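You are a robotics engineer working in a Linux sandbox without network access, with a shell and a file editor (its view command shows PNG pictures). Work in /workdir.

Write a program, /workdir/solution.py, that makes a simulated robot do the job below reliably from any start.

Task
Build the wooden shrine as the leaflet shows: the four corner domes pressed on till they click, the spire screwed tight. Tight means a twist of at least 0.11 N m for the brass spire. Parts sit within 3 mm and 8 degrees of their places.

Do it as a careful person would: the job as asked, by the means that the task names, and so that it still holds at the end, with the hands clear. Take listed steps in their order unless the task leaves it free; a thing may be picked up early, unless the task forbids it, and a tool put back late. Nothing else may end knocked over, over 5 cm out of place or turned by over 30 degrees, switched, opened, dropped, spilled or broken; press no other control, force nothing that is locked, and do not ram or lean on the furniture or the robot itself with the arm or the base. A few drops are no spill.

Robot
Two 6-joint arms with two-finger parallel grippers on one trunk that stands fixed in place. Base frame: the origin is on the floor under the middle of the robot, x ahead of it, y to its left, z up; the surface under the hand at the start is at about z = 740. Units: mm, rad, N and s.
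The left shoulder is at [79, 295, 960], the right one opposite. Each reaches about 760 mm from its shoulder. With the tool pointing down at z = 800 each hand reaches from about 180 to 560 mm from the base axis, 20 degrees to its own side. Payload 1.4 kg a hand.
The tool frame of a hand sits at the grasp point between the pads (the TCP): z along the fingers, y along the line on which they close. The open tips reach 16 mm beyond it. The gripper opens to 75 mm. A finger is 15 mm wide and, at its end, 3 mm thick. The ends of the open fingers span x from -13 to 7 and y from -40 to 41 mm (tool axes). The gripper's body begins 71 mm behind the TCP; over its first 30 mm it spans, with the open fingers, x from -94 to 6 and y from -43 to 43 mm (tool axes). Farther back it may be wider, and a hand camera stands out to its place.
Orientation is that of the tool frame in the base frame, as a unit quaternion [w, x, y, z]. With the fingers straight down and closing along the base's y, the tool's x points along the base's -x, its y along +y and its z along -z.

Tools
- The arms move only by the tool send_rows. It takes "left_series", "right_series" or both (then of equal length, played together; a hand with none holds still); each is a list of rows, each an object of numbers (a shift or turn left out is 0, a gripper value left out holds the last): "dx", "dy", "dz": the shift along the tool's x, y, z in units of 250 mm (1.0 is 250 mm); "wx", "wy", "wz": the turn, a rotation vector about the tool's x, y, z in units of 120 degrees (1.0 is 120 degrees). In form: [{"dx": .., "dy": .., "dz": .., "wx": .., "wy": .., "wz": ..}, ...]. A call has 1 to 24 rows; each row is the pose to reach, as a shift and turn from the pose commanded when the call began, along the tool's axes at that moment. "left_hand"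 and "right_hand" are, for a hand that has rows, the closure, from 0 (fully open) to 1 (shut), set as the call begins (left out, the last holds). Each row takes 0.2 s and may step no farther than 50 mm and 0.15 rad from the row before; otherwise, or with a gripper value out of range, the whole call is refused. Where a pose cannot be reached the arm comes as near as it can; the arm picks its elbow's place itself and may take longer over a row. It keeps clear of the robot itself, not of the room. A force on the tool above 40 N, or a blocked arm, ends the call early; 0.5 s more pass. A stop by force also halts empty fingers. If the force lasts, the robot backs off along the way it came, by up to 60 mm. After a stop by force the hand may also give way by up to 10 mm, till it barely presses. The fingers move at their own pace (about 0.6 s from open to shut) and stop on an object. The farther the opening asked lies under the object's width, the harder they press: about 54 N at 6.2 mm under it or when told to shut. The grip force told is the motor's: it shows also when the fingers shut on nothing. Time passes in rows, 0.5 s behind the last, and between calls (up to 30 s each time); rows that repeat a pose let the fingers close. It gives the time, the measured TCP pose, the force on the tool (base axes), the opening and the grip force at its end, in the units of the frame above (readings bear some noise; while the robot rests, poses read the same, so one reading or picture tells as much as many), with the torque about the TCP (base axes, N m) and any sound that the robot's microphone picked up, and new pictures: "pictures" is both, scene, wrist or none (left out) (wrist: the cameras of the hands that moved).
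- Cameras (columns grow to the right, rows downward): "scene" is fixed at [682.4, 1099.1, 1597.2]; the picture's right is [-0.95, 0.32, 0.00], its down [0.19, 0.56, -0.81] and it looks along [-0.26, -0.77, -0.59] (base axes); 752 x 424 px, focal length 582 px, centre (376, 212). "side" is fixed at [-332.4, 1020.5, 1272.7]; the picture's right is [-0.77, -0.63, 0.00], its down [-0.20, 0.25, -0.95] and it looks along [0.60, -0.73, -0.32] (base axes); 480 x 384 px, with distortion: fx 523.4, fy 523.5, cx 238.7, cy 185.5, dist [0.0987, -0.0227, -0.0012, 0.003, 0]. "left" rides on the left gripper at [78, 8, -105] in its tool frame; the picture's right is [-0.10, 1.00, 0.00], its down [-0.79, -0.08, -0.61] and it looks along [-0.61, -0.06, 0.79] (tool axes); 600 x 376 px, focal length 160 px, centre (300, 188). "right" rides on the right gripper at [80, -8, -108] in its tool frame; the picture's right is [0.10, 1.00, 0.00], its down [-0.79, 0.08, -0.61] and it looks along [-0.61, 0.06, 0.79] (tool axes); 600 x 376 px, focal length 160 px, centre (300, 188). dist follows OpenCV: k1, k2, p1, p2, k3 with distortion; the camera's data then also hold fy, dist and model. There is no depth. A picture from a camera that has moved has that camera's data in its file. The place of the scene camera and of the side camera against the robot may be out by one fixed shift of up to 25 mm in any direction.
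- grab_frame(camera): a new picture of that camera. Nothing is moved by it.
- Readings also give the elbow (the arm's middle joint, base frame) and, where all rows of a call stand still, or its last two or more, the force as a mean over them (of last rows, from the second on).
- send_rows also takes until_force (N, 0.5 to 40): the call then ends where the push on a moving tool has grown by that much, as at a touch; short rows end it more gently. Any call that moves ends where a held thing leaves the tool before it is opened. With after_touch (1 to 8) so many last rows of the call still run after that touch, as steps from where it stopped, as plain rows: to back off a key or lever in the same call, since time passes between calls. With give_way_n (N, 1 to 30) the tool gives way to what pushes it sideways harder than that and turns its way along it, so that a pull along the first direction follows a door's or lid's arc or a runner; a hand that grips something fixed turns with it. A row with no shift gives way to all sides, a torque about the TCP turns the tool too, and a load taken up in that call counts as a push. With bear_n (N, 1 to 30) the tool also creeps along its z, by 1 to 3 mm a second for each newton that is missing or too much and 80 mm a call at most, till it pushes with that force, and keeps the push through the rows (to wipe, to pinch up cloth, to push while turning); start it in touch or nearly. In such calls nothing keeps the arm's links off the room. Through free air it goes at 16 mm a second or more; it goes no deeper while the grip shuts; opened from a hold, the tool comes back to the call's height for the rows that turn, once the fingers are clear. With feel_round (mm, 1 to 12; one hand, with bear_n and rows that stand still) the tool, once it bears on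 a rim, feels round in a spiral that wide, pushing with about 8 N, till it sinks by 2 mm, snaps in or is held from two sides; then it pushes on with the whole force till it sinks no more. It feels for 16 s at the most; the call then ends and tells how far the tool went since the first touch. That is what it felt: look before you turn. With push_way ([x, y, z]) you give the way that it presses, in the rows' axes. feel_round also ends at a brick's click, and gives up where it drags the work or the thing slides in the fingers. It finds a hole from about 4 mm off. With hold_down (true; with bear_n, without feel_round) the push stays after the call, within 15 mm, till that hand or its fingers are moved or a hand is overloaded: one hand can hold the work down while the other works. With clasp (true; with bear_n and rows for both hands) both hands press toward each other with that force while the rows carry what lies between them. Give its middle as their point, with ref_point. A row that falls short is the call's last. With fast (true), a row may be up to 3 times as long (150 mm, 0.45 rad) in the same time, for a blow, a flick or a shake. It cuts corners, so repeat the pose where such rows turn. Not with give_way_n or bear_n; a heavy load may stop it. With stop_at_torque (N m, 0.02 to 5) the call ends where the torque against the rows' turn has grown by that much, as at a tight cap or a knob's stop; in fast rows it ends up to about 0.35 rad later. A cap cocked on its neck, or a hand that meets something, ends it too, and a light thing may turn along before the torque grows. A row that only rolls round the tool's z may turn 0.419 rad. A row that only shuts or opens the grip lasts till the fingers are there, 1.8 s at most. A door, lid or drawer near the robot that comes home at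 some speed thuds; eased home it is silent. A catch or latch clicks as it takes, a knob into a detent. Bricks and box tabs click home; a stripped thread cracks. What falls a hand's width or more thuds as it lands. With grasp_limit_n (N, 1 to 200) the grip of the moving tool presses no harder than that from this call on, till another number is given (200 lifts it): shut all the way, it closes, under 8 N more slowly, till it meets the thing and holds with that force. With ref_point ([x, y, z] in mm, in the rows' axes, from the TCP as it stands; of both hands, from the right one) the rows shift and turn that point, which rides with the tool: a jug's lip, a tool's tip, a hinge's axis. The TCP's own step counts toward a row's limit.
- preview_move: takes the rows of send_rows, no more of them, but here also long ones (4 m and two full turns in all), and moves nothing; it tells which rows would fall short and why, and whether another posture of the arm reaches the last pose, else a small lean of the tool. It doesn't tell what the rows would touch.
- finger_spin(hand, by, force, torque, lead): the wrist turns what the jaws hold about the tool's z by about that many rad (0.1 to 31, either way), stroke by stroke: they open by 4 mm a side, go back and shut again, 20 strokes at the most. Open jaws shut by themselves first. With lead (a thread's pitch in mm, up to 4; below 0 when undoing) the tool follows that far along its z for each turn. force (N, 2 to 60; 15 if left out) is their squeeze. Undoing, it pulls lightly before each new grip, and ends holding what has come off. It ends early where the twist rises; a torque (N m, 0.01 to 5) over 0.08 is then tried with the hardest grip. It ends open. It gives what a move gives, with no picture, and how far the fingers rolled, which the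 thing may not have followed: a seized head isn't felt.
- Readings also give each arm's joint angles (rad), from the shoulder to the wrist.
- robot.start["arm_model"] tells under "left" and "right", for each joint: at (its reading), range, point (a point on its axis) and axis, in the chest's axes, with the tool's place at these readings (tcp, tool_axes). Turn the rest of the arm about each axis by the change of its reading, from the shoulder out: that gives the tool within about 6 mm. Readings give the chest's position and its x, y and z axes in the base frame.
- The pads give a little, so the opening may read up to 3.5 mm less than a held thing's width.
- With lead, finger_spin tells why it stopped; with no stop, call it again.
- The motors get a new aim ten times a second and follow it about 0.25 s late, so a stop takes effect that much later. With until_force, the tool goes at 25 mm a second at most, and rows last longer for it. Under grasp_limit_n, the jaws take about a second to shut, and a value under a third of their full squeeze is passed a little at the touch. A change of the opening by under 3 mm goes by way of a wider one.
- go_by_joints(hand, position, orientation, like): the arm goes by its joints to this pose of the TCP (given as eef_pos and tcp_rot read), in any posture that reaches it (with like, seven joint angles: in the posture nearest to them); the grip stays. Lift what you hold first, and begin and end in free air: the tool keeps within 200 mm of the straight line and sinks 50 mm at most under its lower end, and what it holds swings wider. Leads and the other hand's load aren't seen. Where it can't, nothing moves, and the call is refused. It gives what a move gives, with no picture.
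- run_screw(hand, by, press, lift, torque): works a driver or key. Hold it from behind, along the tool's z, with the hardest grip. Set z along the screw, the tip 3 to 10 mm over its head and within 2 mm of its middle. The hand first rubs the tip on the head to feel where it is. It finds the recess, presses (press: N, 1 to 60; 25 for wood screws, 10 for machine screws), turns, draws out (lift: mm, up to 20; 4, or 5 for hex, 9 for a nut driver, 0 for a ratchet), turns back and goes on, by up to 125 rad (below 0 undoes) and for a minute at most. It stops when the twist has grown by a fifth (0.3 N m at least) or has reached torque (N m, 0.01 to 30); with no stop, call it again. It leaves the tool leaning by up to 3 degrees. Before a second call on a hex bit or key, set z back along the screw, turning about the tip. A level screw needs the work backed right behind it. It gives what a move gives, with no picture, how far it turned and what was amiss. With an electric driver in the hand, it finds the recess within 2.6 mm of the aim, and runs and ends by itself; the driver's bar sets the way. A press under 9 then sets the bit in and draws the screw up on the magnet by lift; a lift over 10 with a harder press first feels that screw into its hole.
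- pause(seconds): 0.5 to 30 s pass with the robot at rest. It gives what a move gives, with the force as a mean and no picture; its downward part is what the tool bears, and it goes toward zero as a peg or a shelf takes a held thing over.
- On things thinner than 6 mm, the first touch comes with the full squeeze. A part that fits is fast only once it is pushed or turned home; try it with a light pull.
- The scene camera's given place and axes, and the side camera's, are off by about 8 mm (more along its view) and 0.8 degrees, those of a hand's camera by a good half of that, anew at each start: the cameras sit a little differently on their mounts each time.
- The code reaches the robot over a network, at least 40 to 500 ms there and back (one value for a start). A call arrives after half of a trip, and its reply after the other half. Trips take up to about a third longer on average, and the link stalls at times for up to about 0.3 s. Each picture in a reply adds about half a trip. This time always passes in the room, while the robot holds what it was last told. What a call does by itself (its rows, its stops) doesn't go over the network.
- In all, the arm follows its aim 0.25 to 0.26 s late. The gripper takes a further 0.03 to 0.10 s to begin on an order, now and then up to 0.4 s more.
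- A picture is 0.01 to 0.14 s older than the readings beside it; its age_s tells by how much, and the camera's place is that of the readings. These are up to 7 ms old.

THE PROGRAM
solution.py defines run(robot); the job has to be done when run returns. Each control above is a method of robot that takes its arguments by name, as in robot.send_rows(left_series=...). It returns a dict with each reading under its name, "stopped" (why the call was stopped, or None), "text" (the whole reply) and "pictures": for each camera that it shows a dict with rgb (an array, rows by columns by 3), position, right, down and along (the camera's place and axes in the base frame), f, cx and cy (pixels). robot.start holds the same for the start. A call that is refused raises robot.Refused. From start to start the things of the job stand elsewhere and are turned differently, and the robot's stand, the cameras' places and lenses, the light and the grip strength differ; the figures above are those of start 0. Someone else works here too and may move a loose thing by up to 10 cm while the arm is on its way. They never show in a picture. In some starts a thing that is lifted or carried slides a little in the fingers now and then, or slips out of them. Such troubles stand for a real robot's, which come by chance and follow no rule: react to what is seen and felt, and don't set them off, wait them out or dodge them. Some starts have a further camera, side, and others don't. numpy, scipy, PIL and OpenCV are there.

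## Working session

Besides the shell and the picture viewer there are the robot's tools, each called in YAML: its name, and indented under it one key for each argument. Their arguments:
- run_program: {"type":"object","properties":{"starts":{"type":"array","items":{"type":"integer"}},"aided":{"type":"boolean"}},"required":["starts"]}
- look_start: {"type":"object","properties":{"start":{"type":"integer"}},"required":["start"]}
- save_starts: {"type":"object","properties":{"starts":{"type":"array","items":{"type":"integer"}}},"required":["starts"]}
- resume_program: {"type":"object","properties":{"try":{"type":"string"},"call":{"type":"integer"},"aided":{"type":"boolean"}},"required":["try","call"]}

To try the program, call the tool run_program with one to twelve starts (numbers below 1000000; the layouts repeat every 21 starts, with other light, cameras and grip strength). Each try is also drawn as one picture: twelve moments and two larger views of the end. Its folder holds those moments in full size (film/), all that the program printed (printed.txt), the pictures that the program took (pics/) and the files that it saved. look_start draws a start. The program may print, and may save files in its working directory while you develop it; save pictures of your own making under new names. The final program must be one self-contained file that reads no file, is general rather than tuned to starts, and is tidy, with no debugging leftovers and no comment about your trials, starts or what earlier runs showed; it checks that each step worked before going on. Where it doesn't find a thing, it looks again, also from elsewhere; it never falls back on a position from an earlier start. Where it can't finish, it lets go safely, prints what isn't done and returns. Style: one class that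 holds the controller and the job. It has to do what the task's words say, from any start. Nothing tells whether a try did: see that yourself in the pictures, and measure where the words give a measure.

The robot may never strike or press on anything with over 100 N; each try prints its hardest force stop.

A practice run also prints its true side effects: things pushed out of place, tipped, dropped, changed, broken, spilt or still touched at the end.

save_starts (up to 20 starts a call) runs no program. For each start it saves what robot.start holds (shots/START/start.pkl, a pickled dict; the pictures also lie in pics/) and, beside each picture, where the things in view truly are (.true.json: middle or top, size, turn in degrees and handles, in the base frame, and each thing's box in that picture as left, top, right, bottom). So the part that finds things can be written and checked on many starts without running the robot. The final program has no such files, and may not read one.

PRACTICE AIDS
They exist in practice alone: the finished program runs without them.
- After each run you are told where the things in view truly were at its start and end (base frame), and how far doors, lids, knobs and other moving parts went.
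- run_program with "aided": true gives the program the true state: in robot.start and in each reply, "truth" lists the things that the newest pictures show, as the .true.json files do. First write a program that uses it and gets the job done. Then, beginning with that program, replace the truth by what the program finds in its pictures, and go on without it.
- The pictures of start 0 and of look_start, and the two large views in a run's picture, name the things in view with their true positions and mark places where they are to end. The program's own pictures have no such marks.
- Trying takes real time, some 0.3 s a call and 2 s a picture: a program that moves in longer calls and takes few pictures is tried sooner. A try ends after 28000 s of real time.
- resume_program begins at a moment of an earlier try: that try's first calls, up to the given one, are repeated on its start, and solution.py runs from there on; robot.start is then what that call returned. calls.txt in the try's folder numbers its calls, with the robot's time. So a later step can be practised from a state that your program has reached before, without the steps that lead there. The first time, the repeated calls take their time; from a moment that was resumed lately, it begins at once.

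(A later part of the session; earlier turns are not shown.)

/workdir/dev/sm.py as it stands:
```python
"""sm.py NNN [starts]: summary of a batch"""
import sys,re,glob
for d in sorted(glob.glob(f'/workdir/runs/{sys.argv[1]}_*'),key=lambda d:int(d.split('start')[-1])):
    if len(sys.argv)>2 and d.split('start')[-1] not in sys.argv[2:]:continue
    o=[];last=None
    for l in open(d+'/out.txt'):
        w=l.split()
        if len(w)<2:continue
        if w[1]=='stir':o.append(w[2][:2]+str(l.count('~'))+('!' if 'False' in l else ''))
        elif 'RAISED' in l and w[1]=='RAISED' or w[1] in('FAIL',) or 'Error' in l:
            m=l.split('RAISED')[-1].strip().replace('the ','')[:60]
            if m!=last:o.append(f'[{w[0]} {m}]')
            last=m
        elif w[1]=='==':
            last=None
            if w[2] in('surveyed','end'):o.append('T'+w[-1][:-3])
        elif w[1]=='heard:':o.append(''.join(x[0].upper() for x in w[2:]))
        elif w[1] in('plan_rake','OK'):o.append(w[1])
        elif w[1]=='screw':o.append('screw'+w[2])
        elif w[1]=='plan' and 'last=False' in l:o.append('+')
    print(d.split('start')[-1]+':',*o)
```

```bash
cd /workdir/dev; python3 sm.py 031 | cut -c1-600; python3 fin.py 031
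```

```text
64: T227 T227 [96 stopped in row 3 (right hand): held thing left tool; command] [97 seat is not in fingers.] se1 ba0 ra0 ra1 la3 + la0 pi1 pi1 pi1 pi0 + ro0 S do0 + do5! do5! do5! do5! [634 dome does not go in.] do5! do5! do5! do5! [718 718 FAIL out of time] T1193
65: T254 T254 se1 ba2 ra0 ra2 la0 la0 pi0 pi0 pi0 pi0 ro0 S do0 S do0 S do0 do0 S la0 [641 stopped in row 7 (right hand): held thing left tool; command] [642 middle tier is not in fingers.] mi0 sm1 sp0 screw19.41 cr0 OK T1345
66: T252 T289 se5! se3 ba0 ra1 ra0 la0 la1 pi1 pi1 pi0 pi0 ro0 S do1 S do0 do0 S do0 S + la0 + mi0 sm0 + sp0 screw19.26 cr1 OK T1609
68: T232 + T293 se0 ba0 ra2 ra0 la0 la1 pi1 pi1 pi1 pi0 ro0 S do0 S do0 S do0 S do0 + la0 mi0 sm0 sp0 P screw19.33 S cr0 OK T1406
69: T233 T233 se2 ba0 ra0 ra0 la0 la2 pi0 pi0 pi1 pi0 ro0 S do0 + S do0 S do0 S do0 + la0 plan_rake + mi0 sm5! sm5 sp0 screw19.36 cr1 OK T1348
71: T214 T214 se1 ba0 ra1 ra0 la0 la0 pi1 pi1 pi0 pi0 ro0 + + do0 S S do0 do0 S do0 S + la0 mi0 sm1 sp0 screw19.19 cr5! cr1 la5! la5! la5! la5! [1096 lamp does not go in.] la5! [1131 lamp cannot be lined up.] la0 [1159 lamp has not stayed in its place.] + la0 OK T1668
73: T341 T341 se0 ba0 ra0 ra0 la1 + + la1 [333 no free way for arm.] [333 no free way for arm.] [333 no free way for arm.] pi1 pi2 pi0 pi0 ro0 S do0 S do0 S do0 S do0 plan_rake plan_rake la0 mi0 [716 arm falls short.] sm1 sp0 screw19.26 cr0 OK T1814
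75: T307 T307 se0 ba2 ra0 ra0 la0 la0 pi0 pi0 pi0 pi0 ro0 S do0 S do0 S do0 + do5! do0 S + la0 mi1 sm0 sm0 sp0 P screw19.26 S cr1 OK T1360
78: T233 + + + T339 se0 ba1 ra1 ra4 + la0 la0 pi0 pi0 pi0 pi0 ro1 [513 dome is not where it was.] S do0 S do0 do0 S S do0 plan_rake plan_rake plan_rake plan_rake plan_rake plan_rake plan_rake [743 large tier does not sit right.] plan_rake plan_rake plan_rake [775 large tier is out of reach.] plan_rake [789 789 FAIL out of time] T1180
81: T249 T249 [105 stopped in row 8 (right hand): held thing left tool; command] [106 seat is not in fingers.] se0 se1 se1 ba1 ra2 ra0 la1 la0 pi0 pi1 pi0 pi1 ro0 S do0 S do0 S do0 S do1 + la0 mi0 sm0 sp0 screw19.31 cr0 OK T1518
82: T278 T278 se0 ba1 ra0 ra1 la1 + + la1 pi1 pi1 pi1 pi0 ro1 S do0 S do0 + S do0 do0 S la0 mi0 sm1 sp0 screw19.25 cr0 OK T1654
83: T263 T263 se2 ba1 ra3 ra1 la2 la0 pi1 pi4 pi0 pi1 ro0 S do0 do0 S T [511 stopped in row 7 (left hand): held thing left tool; commande] TT [512 dome is not in fingers.] S do1 [657 dome is nowhere to be seen.] [781 781 FAIL out of time] T1305
64 11
65 15 seat(-2,-0,1 t3 y0) back s(-9,0,3 t9 y0) railin(-3,-1,1 t3 y0) railin(-2,-0,1 t3 y0) lamp(-2,-1,-4 t3 y0) lamp(-2,-0,-4 t3 y0) pillar(-6,-1,3 t3 y0) pillar(-5,-0,3 t3 y0) pillar(-5,-1,-3 t3 y0) pillar(-5,-0,-3 t3 y1) roof(-11,-1,1 t3 y0) large (-10,-1,1 t3 y0) middle(-11,-0,1 t3 y0) small (-12,-1,-0 t3 y0) crest(-10,-1,-3 t4 y0)
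66 15
68 15 lamp(2,-1,-0 t0 y0)
69 15
71 15 back s(5,0,0 t5 y0)
73 15
75 15
78 11
81 15
82 15
83 11
```

```bash
cd /workdir; ls; ls dev; wc dev/src/*; cat dev/runner.py; cat dev/build.py
```

```text
dev
lst.py
lst2.py
mont.py
pics
runs
shots
solution.py
start0
tri.py
v
X0.pkl
__pycache__
an1.py
an2.py
at.py
boot.py
build.py
cal1.py
cal2.pkl
cal2.py
cal3.py
cal4.py
cal5.py
cal6.py
cal_007_start0.pkl
cal_007_start1.pkl
cal_007_start12.pkl
ck.py
col.py
db.py
dbg.py
dims.py
dr.py
e1.py
ed.py
er.py
exp.py
fe.py
fin.py
fk.py
fr.py
fs.py
geo.py
gfit.py
hand.py
held.py
kfit.py
kin.py
lag.py
ld.py
leaf.py
lg.py
maps.py
mf.py
mv.py
o1
o2
pics0.pkl
pics1.pkl
pics2.pkl
probe.py
rec.py
room.py
runner.py
short.pkl
show.py
shrine.py
side.py
sl.py
sm.py
src
src_023
src_026
src_028
st.py
sv.py
t1.py
t2.py
t3.py
t4.py
t5.py
t6.py
t7.py
t8.py
tm.py
tmp.py
tq.py
tr.py
wv.py
   268   1493  10968 dev/src/a_geometry.py
   131   1286   8222 dev/src/b_parts.py
   203   1519  11844 dev/src/c_vision.py
   464   2907  25614 dev/src/d_core.py
   243   1656  14013 dev/src/e_find.py
   140   1011   8790 dev/src/f_plan.py
   307   1998  16503 dev/src/g_handle.py
   203   1087  10125 dev/src/h_job.py
  1959  12957 106079 total
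import sys; sys.path.insert(0,'/workdir/dev')
from dbg import go
def run(robot):go(robot,cap=300,total=2800)
import glob,sys
src=''.join(open(f).read() for f in sorted(glob.glob('/workdir/dev/src/*.py')))
open('/workdir/dev/shrine.py','w').write(src)
if len(sys.argv)>1:open('/workdir/solution.py','w').write(src)
```

```bash
cd /workdir/dev/src; cat h_job.py g_handle.py
```

```text
    # The job.

    def rehearse(self, place):
        """How awkward the steps would be with the plinth at this pose, wherever the loose parts may lie."""
        kept = [(thing, thing.parent, thing.local) for thing in self.things]
        for part in self.parts:
            part.local = part.local if part.parent else None
        self.plinth.local, total = place, 0
        for part, step in zip(self.parts, self.steps):
            sort, target = part.kind, self.place(step.base) @ step.goal
            costs = self.reach_costs(sort, target[None], step.depth + 6)[0]
            if sort.symmetry < ROUND:
                self.add_crowding(costs, part, target, step.depth + 6)
            if part.parent:
                costs = by_family(sort, costs) + by_family(sort, self.hold_costs(part, self.place(part), 20))
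            else:
                costs = costs[:, (target @ sort.holds)[:, 2, 2] < -0.72]
            total += np.clip(costs.min() - 3, 0, 8 if sort is PILLAR else 40)
            part.parent, part.local = step.base, step.goal
        for thing, parent, local in kept:
            thing.parent, thing.local = parent, local
        return total

    def in_the_way(self, place):
        """The things that the plinth would meet as it slides to a pose."""
        body = moved(pose(6 * Z) @ between(self.plinth.local, place, 15, 0.15), PLINTH.blocks)
        return [thing for thing in self.known() if thing is not self.plinth
                and gaps(body, moved(self.place(thing), thing.kind.blocks), 10).min() < (4 if thing is self.board else 9)]

    def choose_site(self, home):
        """The pose for the plinth, within a short slide of where it first stood, at which the steps are easiest."""
        options = [(self.rehearse(self.plinth.local) - LEG_COST, self.plinth.local)]
        shifts = [0 * X, *moved(about(Z, np.arange(90, 271, 45) * DEG), 42 * X)]
        for shift, yaw in product(shifts, (0, -12, 12, -24, 24)) if options[0][0] > 0 else ():
            place = pose(shift) @ home @ about(Z, yaw * DEG)
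            blockers = self.in_the_way(place)
            if self.board not in blockers and self.beyond_board(moved(place, PLINTH.blocks)).max() < 5:
                options.append((self.rehearse(place) + abs(yaw) / 12 + 4 * len(blockers), place))
        return min(options, key=lambda option: option[0])[1]

    def lay_aside(self, part, spot):
        leg = self.plan(part, self.steps[self.parts.index(part)], spot)
        if leg is None:
            raise RuntimeError(f'the {part.kind.name} cannot be laid aside')
        self.carry(part, leg)

    def slide_plinth(self, place):
        if len(between(self.plinth.local, place, 8, 0.08)) > 1:
            for part in self.in_the_way(place):
                if part in self.parts:
                    self.lay_aside(part, place[:3, 3])
            start, leg = self.plinth.local, self.plan(self.plinth, record(base=None, goal=place, depth=0))
            if leg is None:
                raise RuntimeError('the plinth is out of reach')
            self.take(self.plinth, leg)
            try:
                self.steer(leg.arm, place @ inverse(start) @ self.tool(leg.arm), within=4)
            finally:
                leg.arm.trim = np.zeros(6)
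                self.let_go(leg.arm, None)
                self.register(self.plinth, self.plinth.local, [self.snap(leg.arm)])

    def make_room(self, part):
        """Brings a part within reach, by pulling it nearer or by laying aside the fewest parts that are in the way."""
        stroke = part.parent is None and part.kind in (SEAT, *TIERS) and self.plan_rake(part)
        if stroke:
            return self.rake(part, stroke)
        spot = self.middle(part)
        others = [other for other in self.parts if other is not part and other.local is not None
                  and other.parent in (None, self.board) and other.kind not in PLATES]
        others = sorted(others, key=lambda other: norm(self.middle(other) - spot))[:5]
        group = min((group for count in range(5) for group in combinations(others, count)),
                    key=lambda group: self.hold_costs(part, self.place(part), 20, *group).min() + LEG_COST * len(group))
        if not group:
            self.lose(part, 'is out of reach')
        for other in group:
            self.lay_aside(other, spot)

    def choose(self, step):
        """The free part of the step's kind that is nearest to its place. A missing one is searched for."""
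        used = [other.part for other in self.steps if other.done]
        free = [part for part in self.parts if part.kind is step.kind and part not in used]
        if all(part.local is None for part in free):
            self.search(free[:1])
        free = [part for part in free if part.local is not None]
        if not free:
            raise RuntimeError(f'the {step.kind.name} is nowhere to be seen')
        return min(free, key=lambda part: norm(self.place(part)[:3, 3] - (self.place(step.base) @ step.goal)[:3, 3]))

    def do_step(self, step):
        """Brings a part to the step's place, in as many legs as it takes, till it is seen to sit there."""
        for _ in range(7):
            part = step.part = self.choose(step)
            miss = self.misfit(part, step)
            if miss.sits or step.turned and part.parent is step.base:
                self.assume(part, step.base, miss.goal, spread_about(np.eye(4), 0.4, 0.3))
                if step.kind is SPIRE:
                    self.screw(step)
                step.done = True
                return
            if part.parent is step.base and abs(miss.above) < 2.5:
                self.reseat(step)
            elif leg := self.plan(part, step):
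                self.carry(part, leg)
            else:
                self.make_room(part)
        raise RuntimeError(f'the {step.kind.name} does not sit right')

    def fasten_domes(self):
        """Presses the fitted domes once more, the latest first, while one has not clicked or has popped off again."""
        fitted = [step for step in self.steps if step.kind is DOME and step.done]
        for step in fitted[::-1]:
            if self.snaps - self.pops < len(fitted):
                self.persist(self.reseat, step, attempts=2)

    def review(self):
        """Looks from two sides at the fitted parts that can still be mended. The step of a shifted one is open again."""
        fitted = [step for step in self.steps if step.done
                  and (step.kind in (LAMP, DOME, CREST) or self.roof.parent is not self.plinth)]
        things = self.plinth, *[step.part for step in fitted]
        scores = [self.inspect(self.middle(self.plinth) + 80 * Z, 270, (-0.8, side, 0.7), *things)[1:] for side in (0.6, -0.6)]
        for step, marks in zip(fitted, zip(*scores)):
            step.done = self.misfit(step.part, step).sits
            if not self.shows(step.part, marks):
                self.forget(step.part)

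    def free_hands(self):
        """Ends what the hands were doing when a setback came."""
        for arm in self.arms:
            if arm.held:
                self.grip(arm, 0)
                self.check_grip(arm)
                self.deliver(arm)
            elif arm.engaged:
                self.grip(arm, max(arm.opening, arm.leg.opening if arm.leg else 0))
                self.draw_back(arm)

    def persist(self, task, *arguments, attempts=8):
        """Takes a task up again after each setback, and tells whether it has been done."""
        for _ in range(attempts):
            try:
                self.free_hands()
                lost = [part for part in self.parts if part.haunts]
                if lost:
                    self.search(lost)
                task(*arguments)
                return True
            except RuntimeError as setback:
                print(f'Setback: {setback}.')
        return False

    def survey(self):
        return (all(self.persist(self.calibrate, arm, attempts=3) for arm in self.arms)
                and self.persist(self.find_board, attempts=4) and self.persist(self.find_leaflet, attempts=4)
                and self.persist(self.find_slab, self.plinth, [DARK], 43, attempts=4)
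                and self.persist(self.search, self.parts, attempts=3))

    def build_storey(self, steps):
        """Does steps in their order. A small part that fails or shifts gets another turn after the others."""
        for _ in range(3):
            for step in steps:
                if not step.done and not self.persist(self.do_step, step) and step.kind in (ROOF, *TIERS):
                    return False
                if step.kind in (DOME, SPIRE):
                    self.fasten_domes()
            self.persist(self.review, attempts=2)
            if all(step.done for step in steps):
                return True
        return False

    def build(self):
        if not self.survey():
            return
        home = self.plinth.local
        for _ in range(2):
            self.persist(self.slide_plinth, self.choose_site(home), attempts=4)
        if self.build_storey([step for step in self.steps if step.base is self.plinth and step.kind is not ROOF]):
            self.build_storey(self.steps)
            for _ in range(2):
                self.fasten_domes()

    def finish(self):
        """Puts back what is still held, takes the hands clear and tells what is not done."""
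        for arm in self.arms:
            if arm.held:
                arm.leg.tries = PATIENCE
        for arm in self.arms:
            if not self.persist(self.park, arm, attempts=3) and arm.held:
                with suppress(RuntimeError):
                    self.let_go(arm, None)
        left = [f'the {step.kind.name} is not fitted' for step in self.steps if not step.done]
        if self.snaps - self.pops < sum(step.done for step in self.steps if step.kind is DOME):
            left.append('not every dome has clicked on')
        print('Not done: ' + '; '.join(left) + '.' if left else 'The shrine is built.')


def run(robot):
    builder = ShrineBuilder(robot)
    try:
        builder.build()
    finally:
        builder.finish()

    # Handling.

    def forget(self, part):
        leg = part.parent.leg if part.parent in self.arms else None
        part.haunts = [leg.source, (leg.step and leg.step.base, leg.goal)] if leg else [(part.parent, part.local)]
        part.parent = part.local = None
        for arm in self.arms:
            arm.held = None if arm.held is part else arm.held
        for step in self.steps:
            step.done &= step.part is not part

    def lose(self, part, why):
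        if part is not self.plinth:
            self.forget(part)
        raise RuntimeError(f'the {part.kind.name} {why}')

    def confirm(self, arm, part, needed=0.36):
        """Makes sure by sight that a part is in front of the fingers. Of a plate they see too little to tell."""
        if (self.look(arm, part)[0] or 0) < needed and part.kind not in (*PLATES, PLINTH):
            self.lose(part, 'is not where it was')

    def check_grip(self, arm):
        if arm.opening < 0.6 * arm.leg.width - 1.5:
            self.lose(arm.held, 'is not in the fingers')

    def approach(self, arm, part, local, opening):
        """Brings the tool to a pose near a part, and makes sure by sight that the part is still there."""
        expected, rolls = self.middle(part), part.parent is None and part.kind.symmetry == ROUND
        tools = self.place(part) @ local @ pose(np.outer([0, -20, -40], Z))
        self.travel(arm, self.roomiest(arm, tools, opening, 16), opening)
        self.confirm(arm, part, max(0.36, rolls * (0.54 - 0.12 * part.failures)))
        shift = norm(self.middle(part) - expected)
        if shift > 15:
            raise RuntimeError(f'the {part.kind.name} has been moved')
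        arm.engaged = True
        if shift > 4:
            self.glide(arm, self.within_reach(arm, self.place(part) @ local))

    def take(self, part, leg):
        arm = leg.arm
        arm.leg, leg.source, leg.tries, leg.snaps, leg.eyes = leg, (part.parent, part.local), 0, self.snaps, [arm]
        self.approach(arm, part, leg.hold @ STANDOFF, leg.opening)
        self.steer(arm, self.place(part) @ leg.hold @ pose(-(14 if part is self.plinth else 7) * Z), within=3, tries=2)
        if norm(self.tool(arm)[:3, 3] - (self.place(part) @ leg.hold)[:3, 3]) > 22:
            raise RuntimeError(f'the hand is held up on its way to the {part.kind.name}')
        self.confirm(arm, part, 0.2)
        self.steer(arm, self.place(part) @ leg.hold, tries=4)
        self.grip(arm, 0)
        if arm.opening < 0.6 * leg.width - 1.5:
            self.lose(part, 'was missed by the fingers')
        offset = twist(pose(-PAD) @ inverse(self.tool(arm)) @ self.place(part) @ leg.hold @ pose(PAD)) * [1, 0, 1, 0, 1, 0]
        self.assume(part, arm, pose(PAD + offset[:3], offset[3:]) @ pose(-PAD) @ inverse(leg.hold), 0)
        rock = 2 if part.kind.symmetry == ROUND else 0.5
        self.doubt(part, spread_about(inverse(part.local) @ pose(PAD), (1, 0.4, 1), (rock, 1 + rock / 2, rock)))
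        arm.held = part

    def lift(self, arm, height):
        self.steer(arm, self.within_reach(arm, pose(height * Z) @ self.tool(arm)), within=4, tries=2)
        self.check_grip(arm)
        self.look(arm, arm.held)

    def let_go(self, arm, base):
        """Eases off, opens the fingers and draws back."""
        part = arm.held
        self.glide(arm, self.tool(arm), force=0.5 + ROOF_WEIGHT * (part is self.roof))
        place = self.place(part)
        self.assume(part, base, inverse(self.place(base)) @ place, level_spread(part.kind.shape, place, 2, 3))
        arm.held = None
        self.grip(arm, arm.leg.opening)
        self.draw_back(arm)

    def draw_back(self, arm):
        arm.engaged = False
        self.glide(arm, self.within_reach(arm, pose(4 * Z) @ self.tool(arm) @ STANDOFF), pace=9)

    def set_down(self, arm):
        part, place = arm.held, arm.leg.goal
        self.travel(arm, pose(22 * Z) @ place @ inverse(part.local))
        self.look(arm, part)
        self.check_grip(arm)
        tool, point = place @ inverse(part.local), moved(part.local, part.kind.shape.middle)
        self.steer(arm, pose(7 * Z) @ tool, point, 2)
        self.glide(arm, pose(-2 * Z) @ tool, point, 1, 3)
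        self.let_go(arm, None)
        self.register(part, self.resting(part.kind, part.local))
        self.confirm(arm, part)

    def misfit(self, part, step):
        """How high a part is over a step's place, which of the like places is nearest, and whether it sits there."""
        local = inverse(self.place(step.base)) @ self.place(part)
        goals = step.goal @ about(Z, np.arange(step.kind.symmetry) * 2 * np.pi / step.kind.symmetry)
        goal = max(goals, key=lambda goal: (goal * local)[:3, :3].sum())
        shift = moved(local, step.kind.shape.middle) - moved(goal, step.kind.shape.middle)
        angle = twist(inverse(goal) @ local)[3:5 if step.kind.symmetry == ROUND else 6]
        return record(above=shift[2], goal=goal, sits=norm(shift[:2]) < 2.4 and abs(shift[2]) < 2.5 and norm(angle) < 7 * DEG)

    def over_socket(self, arm, height):
        """The tool's pose with the held part so high over its place."""
        return self.place(arm.leg.step.base) @ pose(Z * height) @ arm.leg.goal @ inverse(arm.held.local)

    def watch(self, arm):
        """Brings the other camera to the side of the fingers, from where it shows if the held part has slid."""
        other, point, across = self.other(arm), moved(self.place(arm.held), 8 * Z), self.tool(arm)[:3, 1]
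        across = across * np.sign(across @ (other.shoulder[:3, 3] - point))
        arm.leg.eyes = [other, arm] if self.face(point, 150, across + 0.5 * Z, arm.held, other) else [arm]

    def look_at_work(self, arm, part):
        return [self.look(eye, arm.leg.step.base, part)[1] for eye in arm.leg.eyes]

    def line_up(self, arm, clear):
        """Brings the held part by sight to just over its socket, by way of a height at which it is clear of it."""
        part, step = arm.held, arm.leg.step
        for number, height in enumerate((clear, step.depth + 5, step.depth + 5, None)):
            self.look_at_work(arm, part)
            self.check_grip(arm)
            miss = self.place(part)[:3, 3] - (self.over_socket(arm, step.depth + 5) @ part.local)[:3, 3]
            if number and norm(miss * [1, 1, 0.25]) < 0.3 + 1.2 * number:
                return
            if height:
                self.steer(arm, self.within_reach(arm, self.over_socket(arm, height)), part.local[:3, 3], 1.2)
        raise RuntimeError(f'the {part.kind.name} cannot be lined up')

    def sink(self, arm, tool):
        """Lowers a part that has entered its socket for as long as it follows, and gives the height that is left."""
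        part, step = arm.held, arm.leg.step
        point, up = part.local[:3, 3], self.place(step.base)[:3, 2]
        before = step.depth
        while True:
            height = (moved(self.tool(arm), point) - moved(tool, point)) @ up
            if height > before - 3 or before < step.depth and height < 3:
                return height
            if part.kind in TIERS and height < step.depth - 8 <= before:
                self.grip(arm, 0, LOOSE_GRIP)
            self.glide(arm, pose(up * (height - 9 if height > 11 else -1)) @ tool, point, 1, 4)
            before = height

    def stir(self, arm, tool):
        """Lowers the held part. Where it stalls it is circled, leaning into its socket. Tells if it has gone in."""
        step, point = arm.leg.step, arm.held.local[:3, 3]
        foot, up = moved(tool, point), self.place(step.base)[:3, 2]
        lean = 0 if step.kind is ROOF else -2.5 if step.kind in (*TIERS, DOME, SPIRE) else 2.5
        enough = step.depth - 9 if step.kind in TIERS else 3
        sight = unit(foot - moved(tool, EYE)) * [1, 1, 0]
        centre, phase, radius = np.zeros(3), self.random.uniform(0, 2 * np.pi), 1 if step.kind is ROOF else 2.2
        self.glide(arm, pose(up * (step.depth - 4)) @ tool, point, 0.3, 3)
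        for half in range(5):
            height = self.sink(arm, tool)
            if height < enough:
                return True
            inside, start = height < step.depth - 3, moved(self.tool(arm), point)
            angles = (half + np.arange(1, 8)[:, None] / 7) * np.pi
            ways = (X * np.cos(angles + phase) + Y * np.sin(angles + phase)) * ramp(angles, 0, 1.2)
            shifts = (ways + 0.5 * np.outer(ways @ sight, sight)) * (1.5 if inside else radius)
            spins = np.cross(Z, ways) * (1 if inside else lean) + Z * np.sin(2.3 * angles)
            offsets = pose(foot + centre + shifts + up * min(height - 1, step.depth), spins * DEG) @ pose(-foot)
            self.guide(arm, offsets @ tool, point, 3 if step.kind is DOME else 1.5 + inside * half / 2)
            end = moved(self.tool(arm), point)
            centre -= 0.4 * (end - foot - 0.6 * shifts[-1]) * [1, 1, 0]
            radius = min(radius * np.clip((2 + 0.7 * half) / (norm((end - start)[:2]) + 0.1), 0.7, 1.3), 4.5)
        return self.sink(arm, tool) < enough

    def insert(self, arm):
        """Comes to the held part's place from the roomiest side, and works the part in."""
        part, step = arm.held, arm.leg.step
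        clear = step.depth + (18 if part.kind in TIERS else 6)
        sides = pose([0 * X, *moved(about(Z, np.arange(8) * 45 * DEG), 15 * X)])
        tools = sides @ self.within_reach(arm, self.over_socket(arm, clear + 14))
        self.travel(arm, self.roomiest(arm, tools, arm.opening, 9))
        self.watch(arm)
        for attempt in range(4):
            arm.leg.snaps = self.snaps
            self.line_up(arm, clear)
            tool = pose(self.random.normal(0, (0.4, 0.4, 0)) * attempt) @ self.over_socket(arm, 0)
            if self.stir(arm, tool) and self.is_in(arm):
                return self.leave_fitted(arm)
            for thing in part, step.base:
                self.doubt(thing, self.leeway(thing) * (0.15 * (attempt + 1)) ** 2)
            self.lift(arm, clear + 7 - self.misfit(part, step).above)
        arm.leg.tries += 1 + (arm.leg.source[0] is None)
        raise RuntimeError(f'the {part.kind.name} does not go in')

    def press(self, arm):
        """Presses a held dome onto its pin, and tells whether it has clicked."""
        for force in (5, 8):
            if self.snaps == arm.leg.snaps:
                self.glide(arm, self.over_socket(arm, -1), arm.held.local[:3, 3], force)
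        return self.snaps > arm.leg.snaps

    def is_in(self, arm):
        if arm.held.kind is DOME:
            return self.press(arm)
        self.look_at_work(arm, arm.held)
        return self.misfit(arm.held, arm.leg.step).above < arm.leg.step.depth - 2.5

    def leave_fitted(self, arm):
        """Lets go of a part in its socket and checks that it stays."""
        part, step = arm.held, arm.leg.step
        step.turned = 0
        self.let_go(arm, step.base)
        self.assume(part, step.base, self.misfit(part, step).goal, spread_about(np.eye(4), 0.7, 1))
        if not self.shows(part, self.look_at_work(arm, part)):
            self.lose(part, 'has not stayed in its place')

    @staticmethod
    def shows(part, scores):
        """Whether the scores of some views bear out a fitted part. One view alone may take a hole for a round part."""
        scores = [score for score in scores if score is not None] or [1]
        return np.mean(scores) > 0.5 if part.kind.symmetry == ROUND else max(scores) > 0.25

    def deliver(self, arm):
        """Ends the leg of a held part. After repeated setbacks, the part goes back to where it was taken from."""
        leg = arm.leg
        leg.tries += 1
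        if leg.tries > PATIENCE:
            base, leg.goal = leg.source
            leg.step = base and record(kind=arm.held.kind, base=base, goal=leg.goal, depth=10)
        if leg.step:
            self.insert(arm)
        else:
            self.set_down(arm)

    def carry(self, part, leg):
        part.failures += 0.5
        self.take(part, leg)
        self.lift(leg.arm, 24)
        self.deliver(leg.arm)
        part.failures -= 0.5

    def reseat(self, step):
        """Pinches a fitted part once more, to press it home or to set it straight."""
        leg = step.part.parent is step.base and self.plan(step.part, step)
        if not leg:
            raise RuntimeError(f'the fitted {step.kind.name} cannot be pinched')
        self.take(step.part, leg)
        leg.step, leg.goal = step, self.misfit(step.part, step).goal
        if step.kind is DOME:
            self.press(leg.arm)
        else:
            self.watch(leg.arm)
            self.steer(leg.arm, self.over_socket(leg.arm, 0), tries=2)
        self.leave_fitted(leg.arm)

    def rake(self, part, stroke):
        """Sets a fingertip on a flat part, pulls it along, and looks where it has got to."""
        arm, local = stroke.arm, inverse(self.place(part)) @ stroke.tool
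        self.approach(arm, part, inverse(self.place(part)) @ pose(25 * Z) @ stroke.tool, 0)
        tool = pose(moved(self.place(part) @ local, stroke.point) - moved(stroke.tool, stroke.point)) @ stroke.tool
        self.steer(arm, pose(7 * Z) @ tool, stroke.point, 3)
        for shift, force in ((-Z, 1), (-Z, 3), (stroke.way - Z, 3), (stroke.way, 0), (stroke.way + 25 * Z, 0)):
            self.glide(arm, pose(shift) @ tool, stroke.point, force, 5)
        arm.engaged = False
        part.local = stroke.place
        self.forget(part)
        self.search([part])

    def plan_strokes(self, part):
        """The arm, the hold and the range of turns about the spire's axis that suit best."""
        costs = self.hold_costs(part, self.place(part), 5).reshape(2, ROUND, -1)
        worst = np.maximum.accumulate([np.roll(costs, count, 1) for count in range(11)])[1:]
        worst += 9 / np.arange(1, 11)[:, None, None, None]
        count, number, hold = np.unravel_index(worst.argmin(), (10, 2, len(SPIRE.holds)))
        if np.isinf(worst.min()):
            raise RuntimeError('the spire cannot be turned')
        return self.arms[number], SPIRE.holds[hold], (count + 1) * 15 * DEG

    def turn_spire(self, arm, step, hold, start, end, force=0):
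        """Turns the hand clockwise about the spire from one angle to another, and gives the twist that it then reads."""
        angles = np.linspace(start, end, int(abs(end - start) / 0.1) + 2)[1:]
        self.guide(arm, self.place(step.part) @ about(Z, -angles) @ hold, PAD, force)
        return (arm.torque - np.cross(arm.reading[:3, :3] @ PAD, arm.force) / 1000)[2]

    def tighten(self, arm, step, hold, stroke, idle):
        """One stroke, up to where the spire is tight. Near the end it goes slowly and bears down to steady the roof."""
        angle, force, felt = 0, 0, [0, 0, 0]
        while angle < stroke - 0.04 and np.mean(felt) < TIGHT_TWIST:
            near = felt[-1] > 0.6 * TIGHT_TWIST or 0.97 < step.turned / THREAD < 1.15
            stride, force = min(0.05 if near else 0.18, stroke - angle), min(force + 3, BEARING if near else 1)
            felt = felt[1:] + [self.turn_spire(arm, step, hold, angle, angle + stride, force) - idle]
            angle += stride
            step.turned += stride
        self.glide(arm, self.tool(arm))
        return angle, np.mean(felt) >= TIGHT_TWIST

    def screw(self, step):
        """Turns the spire stroke by stroke till the twist is well over what the same turn takes with open fingers."""
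        part, stalls = step.part, 0
        arm, hold, stroke = self.plan_strokes(part)
        self.approach(arm, part, hold @ STANDOFF, 44)
        self.steer(arm, self.place(part) @ hold)
        marks, angle = np.linspace(0, stroke, 15), stroke
        idle = np.mean([self.turn_spire(arm, step, hold, *pair) for pair in zip(marks, marks[1:])][1:])
        while stalls < 3:
            if step.turned > 2.5 * THREAD:
                raise RuntimeError('the spire does not come tight')
            self.turn_spire(arm, step, hold, angle, 0)
            self.look(arm, part, self.roof)
            self.steer(arm, self.place(part) @ hold, within=1.2)
            self.grip(arm, 0)
            if arm.opening < 15:
                self.lose(part, 'is not in the fingers')
            angle, tight = self.tighten(arm, step, hold, stroke, idle)
            stalls += tight * (1 if step.turned < 0.8 * THREAD else 3)
            part.local = pose(-Z * PITCH * angle / (2 * np.pi)) @ part.local
            self.grip(arm, 44)
        self.draw_back(arm)
        self.doubt(self.roof, 4 * self.leeway(self.roof))
```

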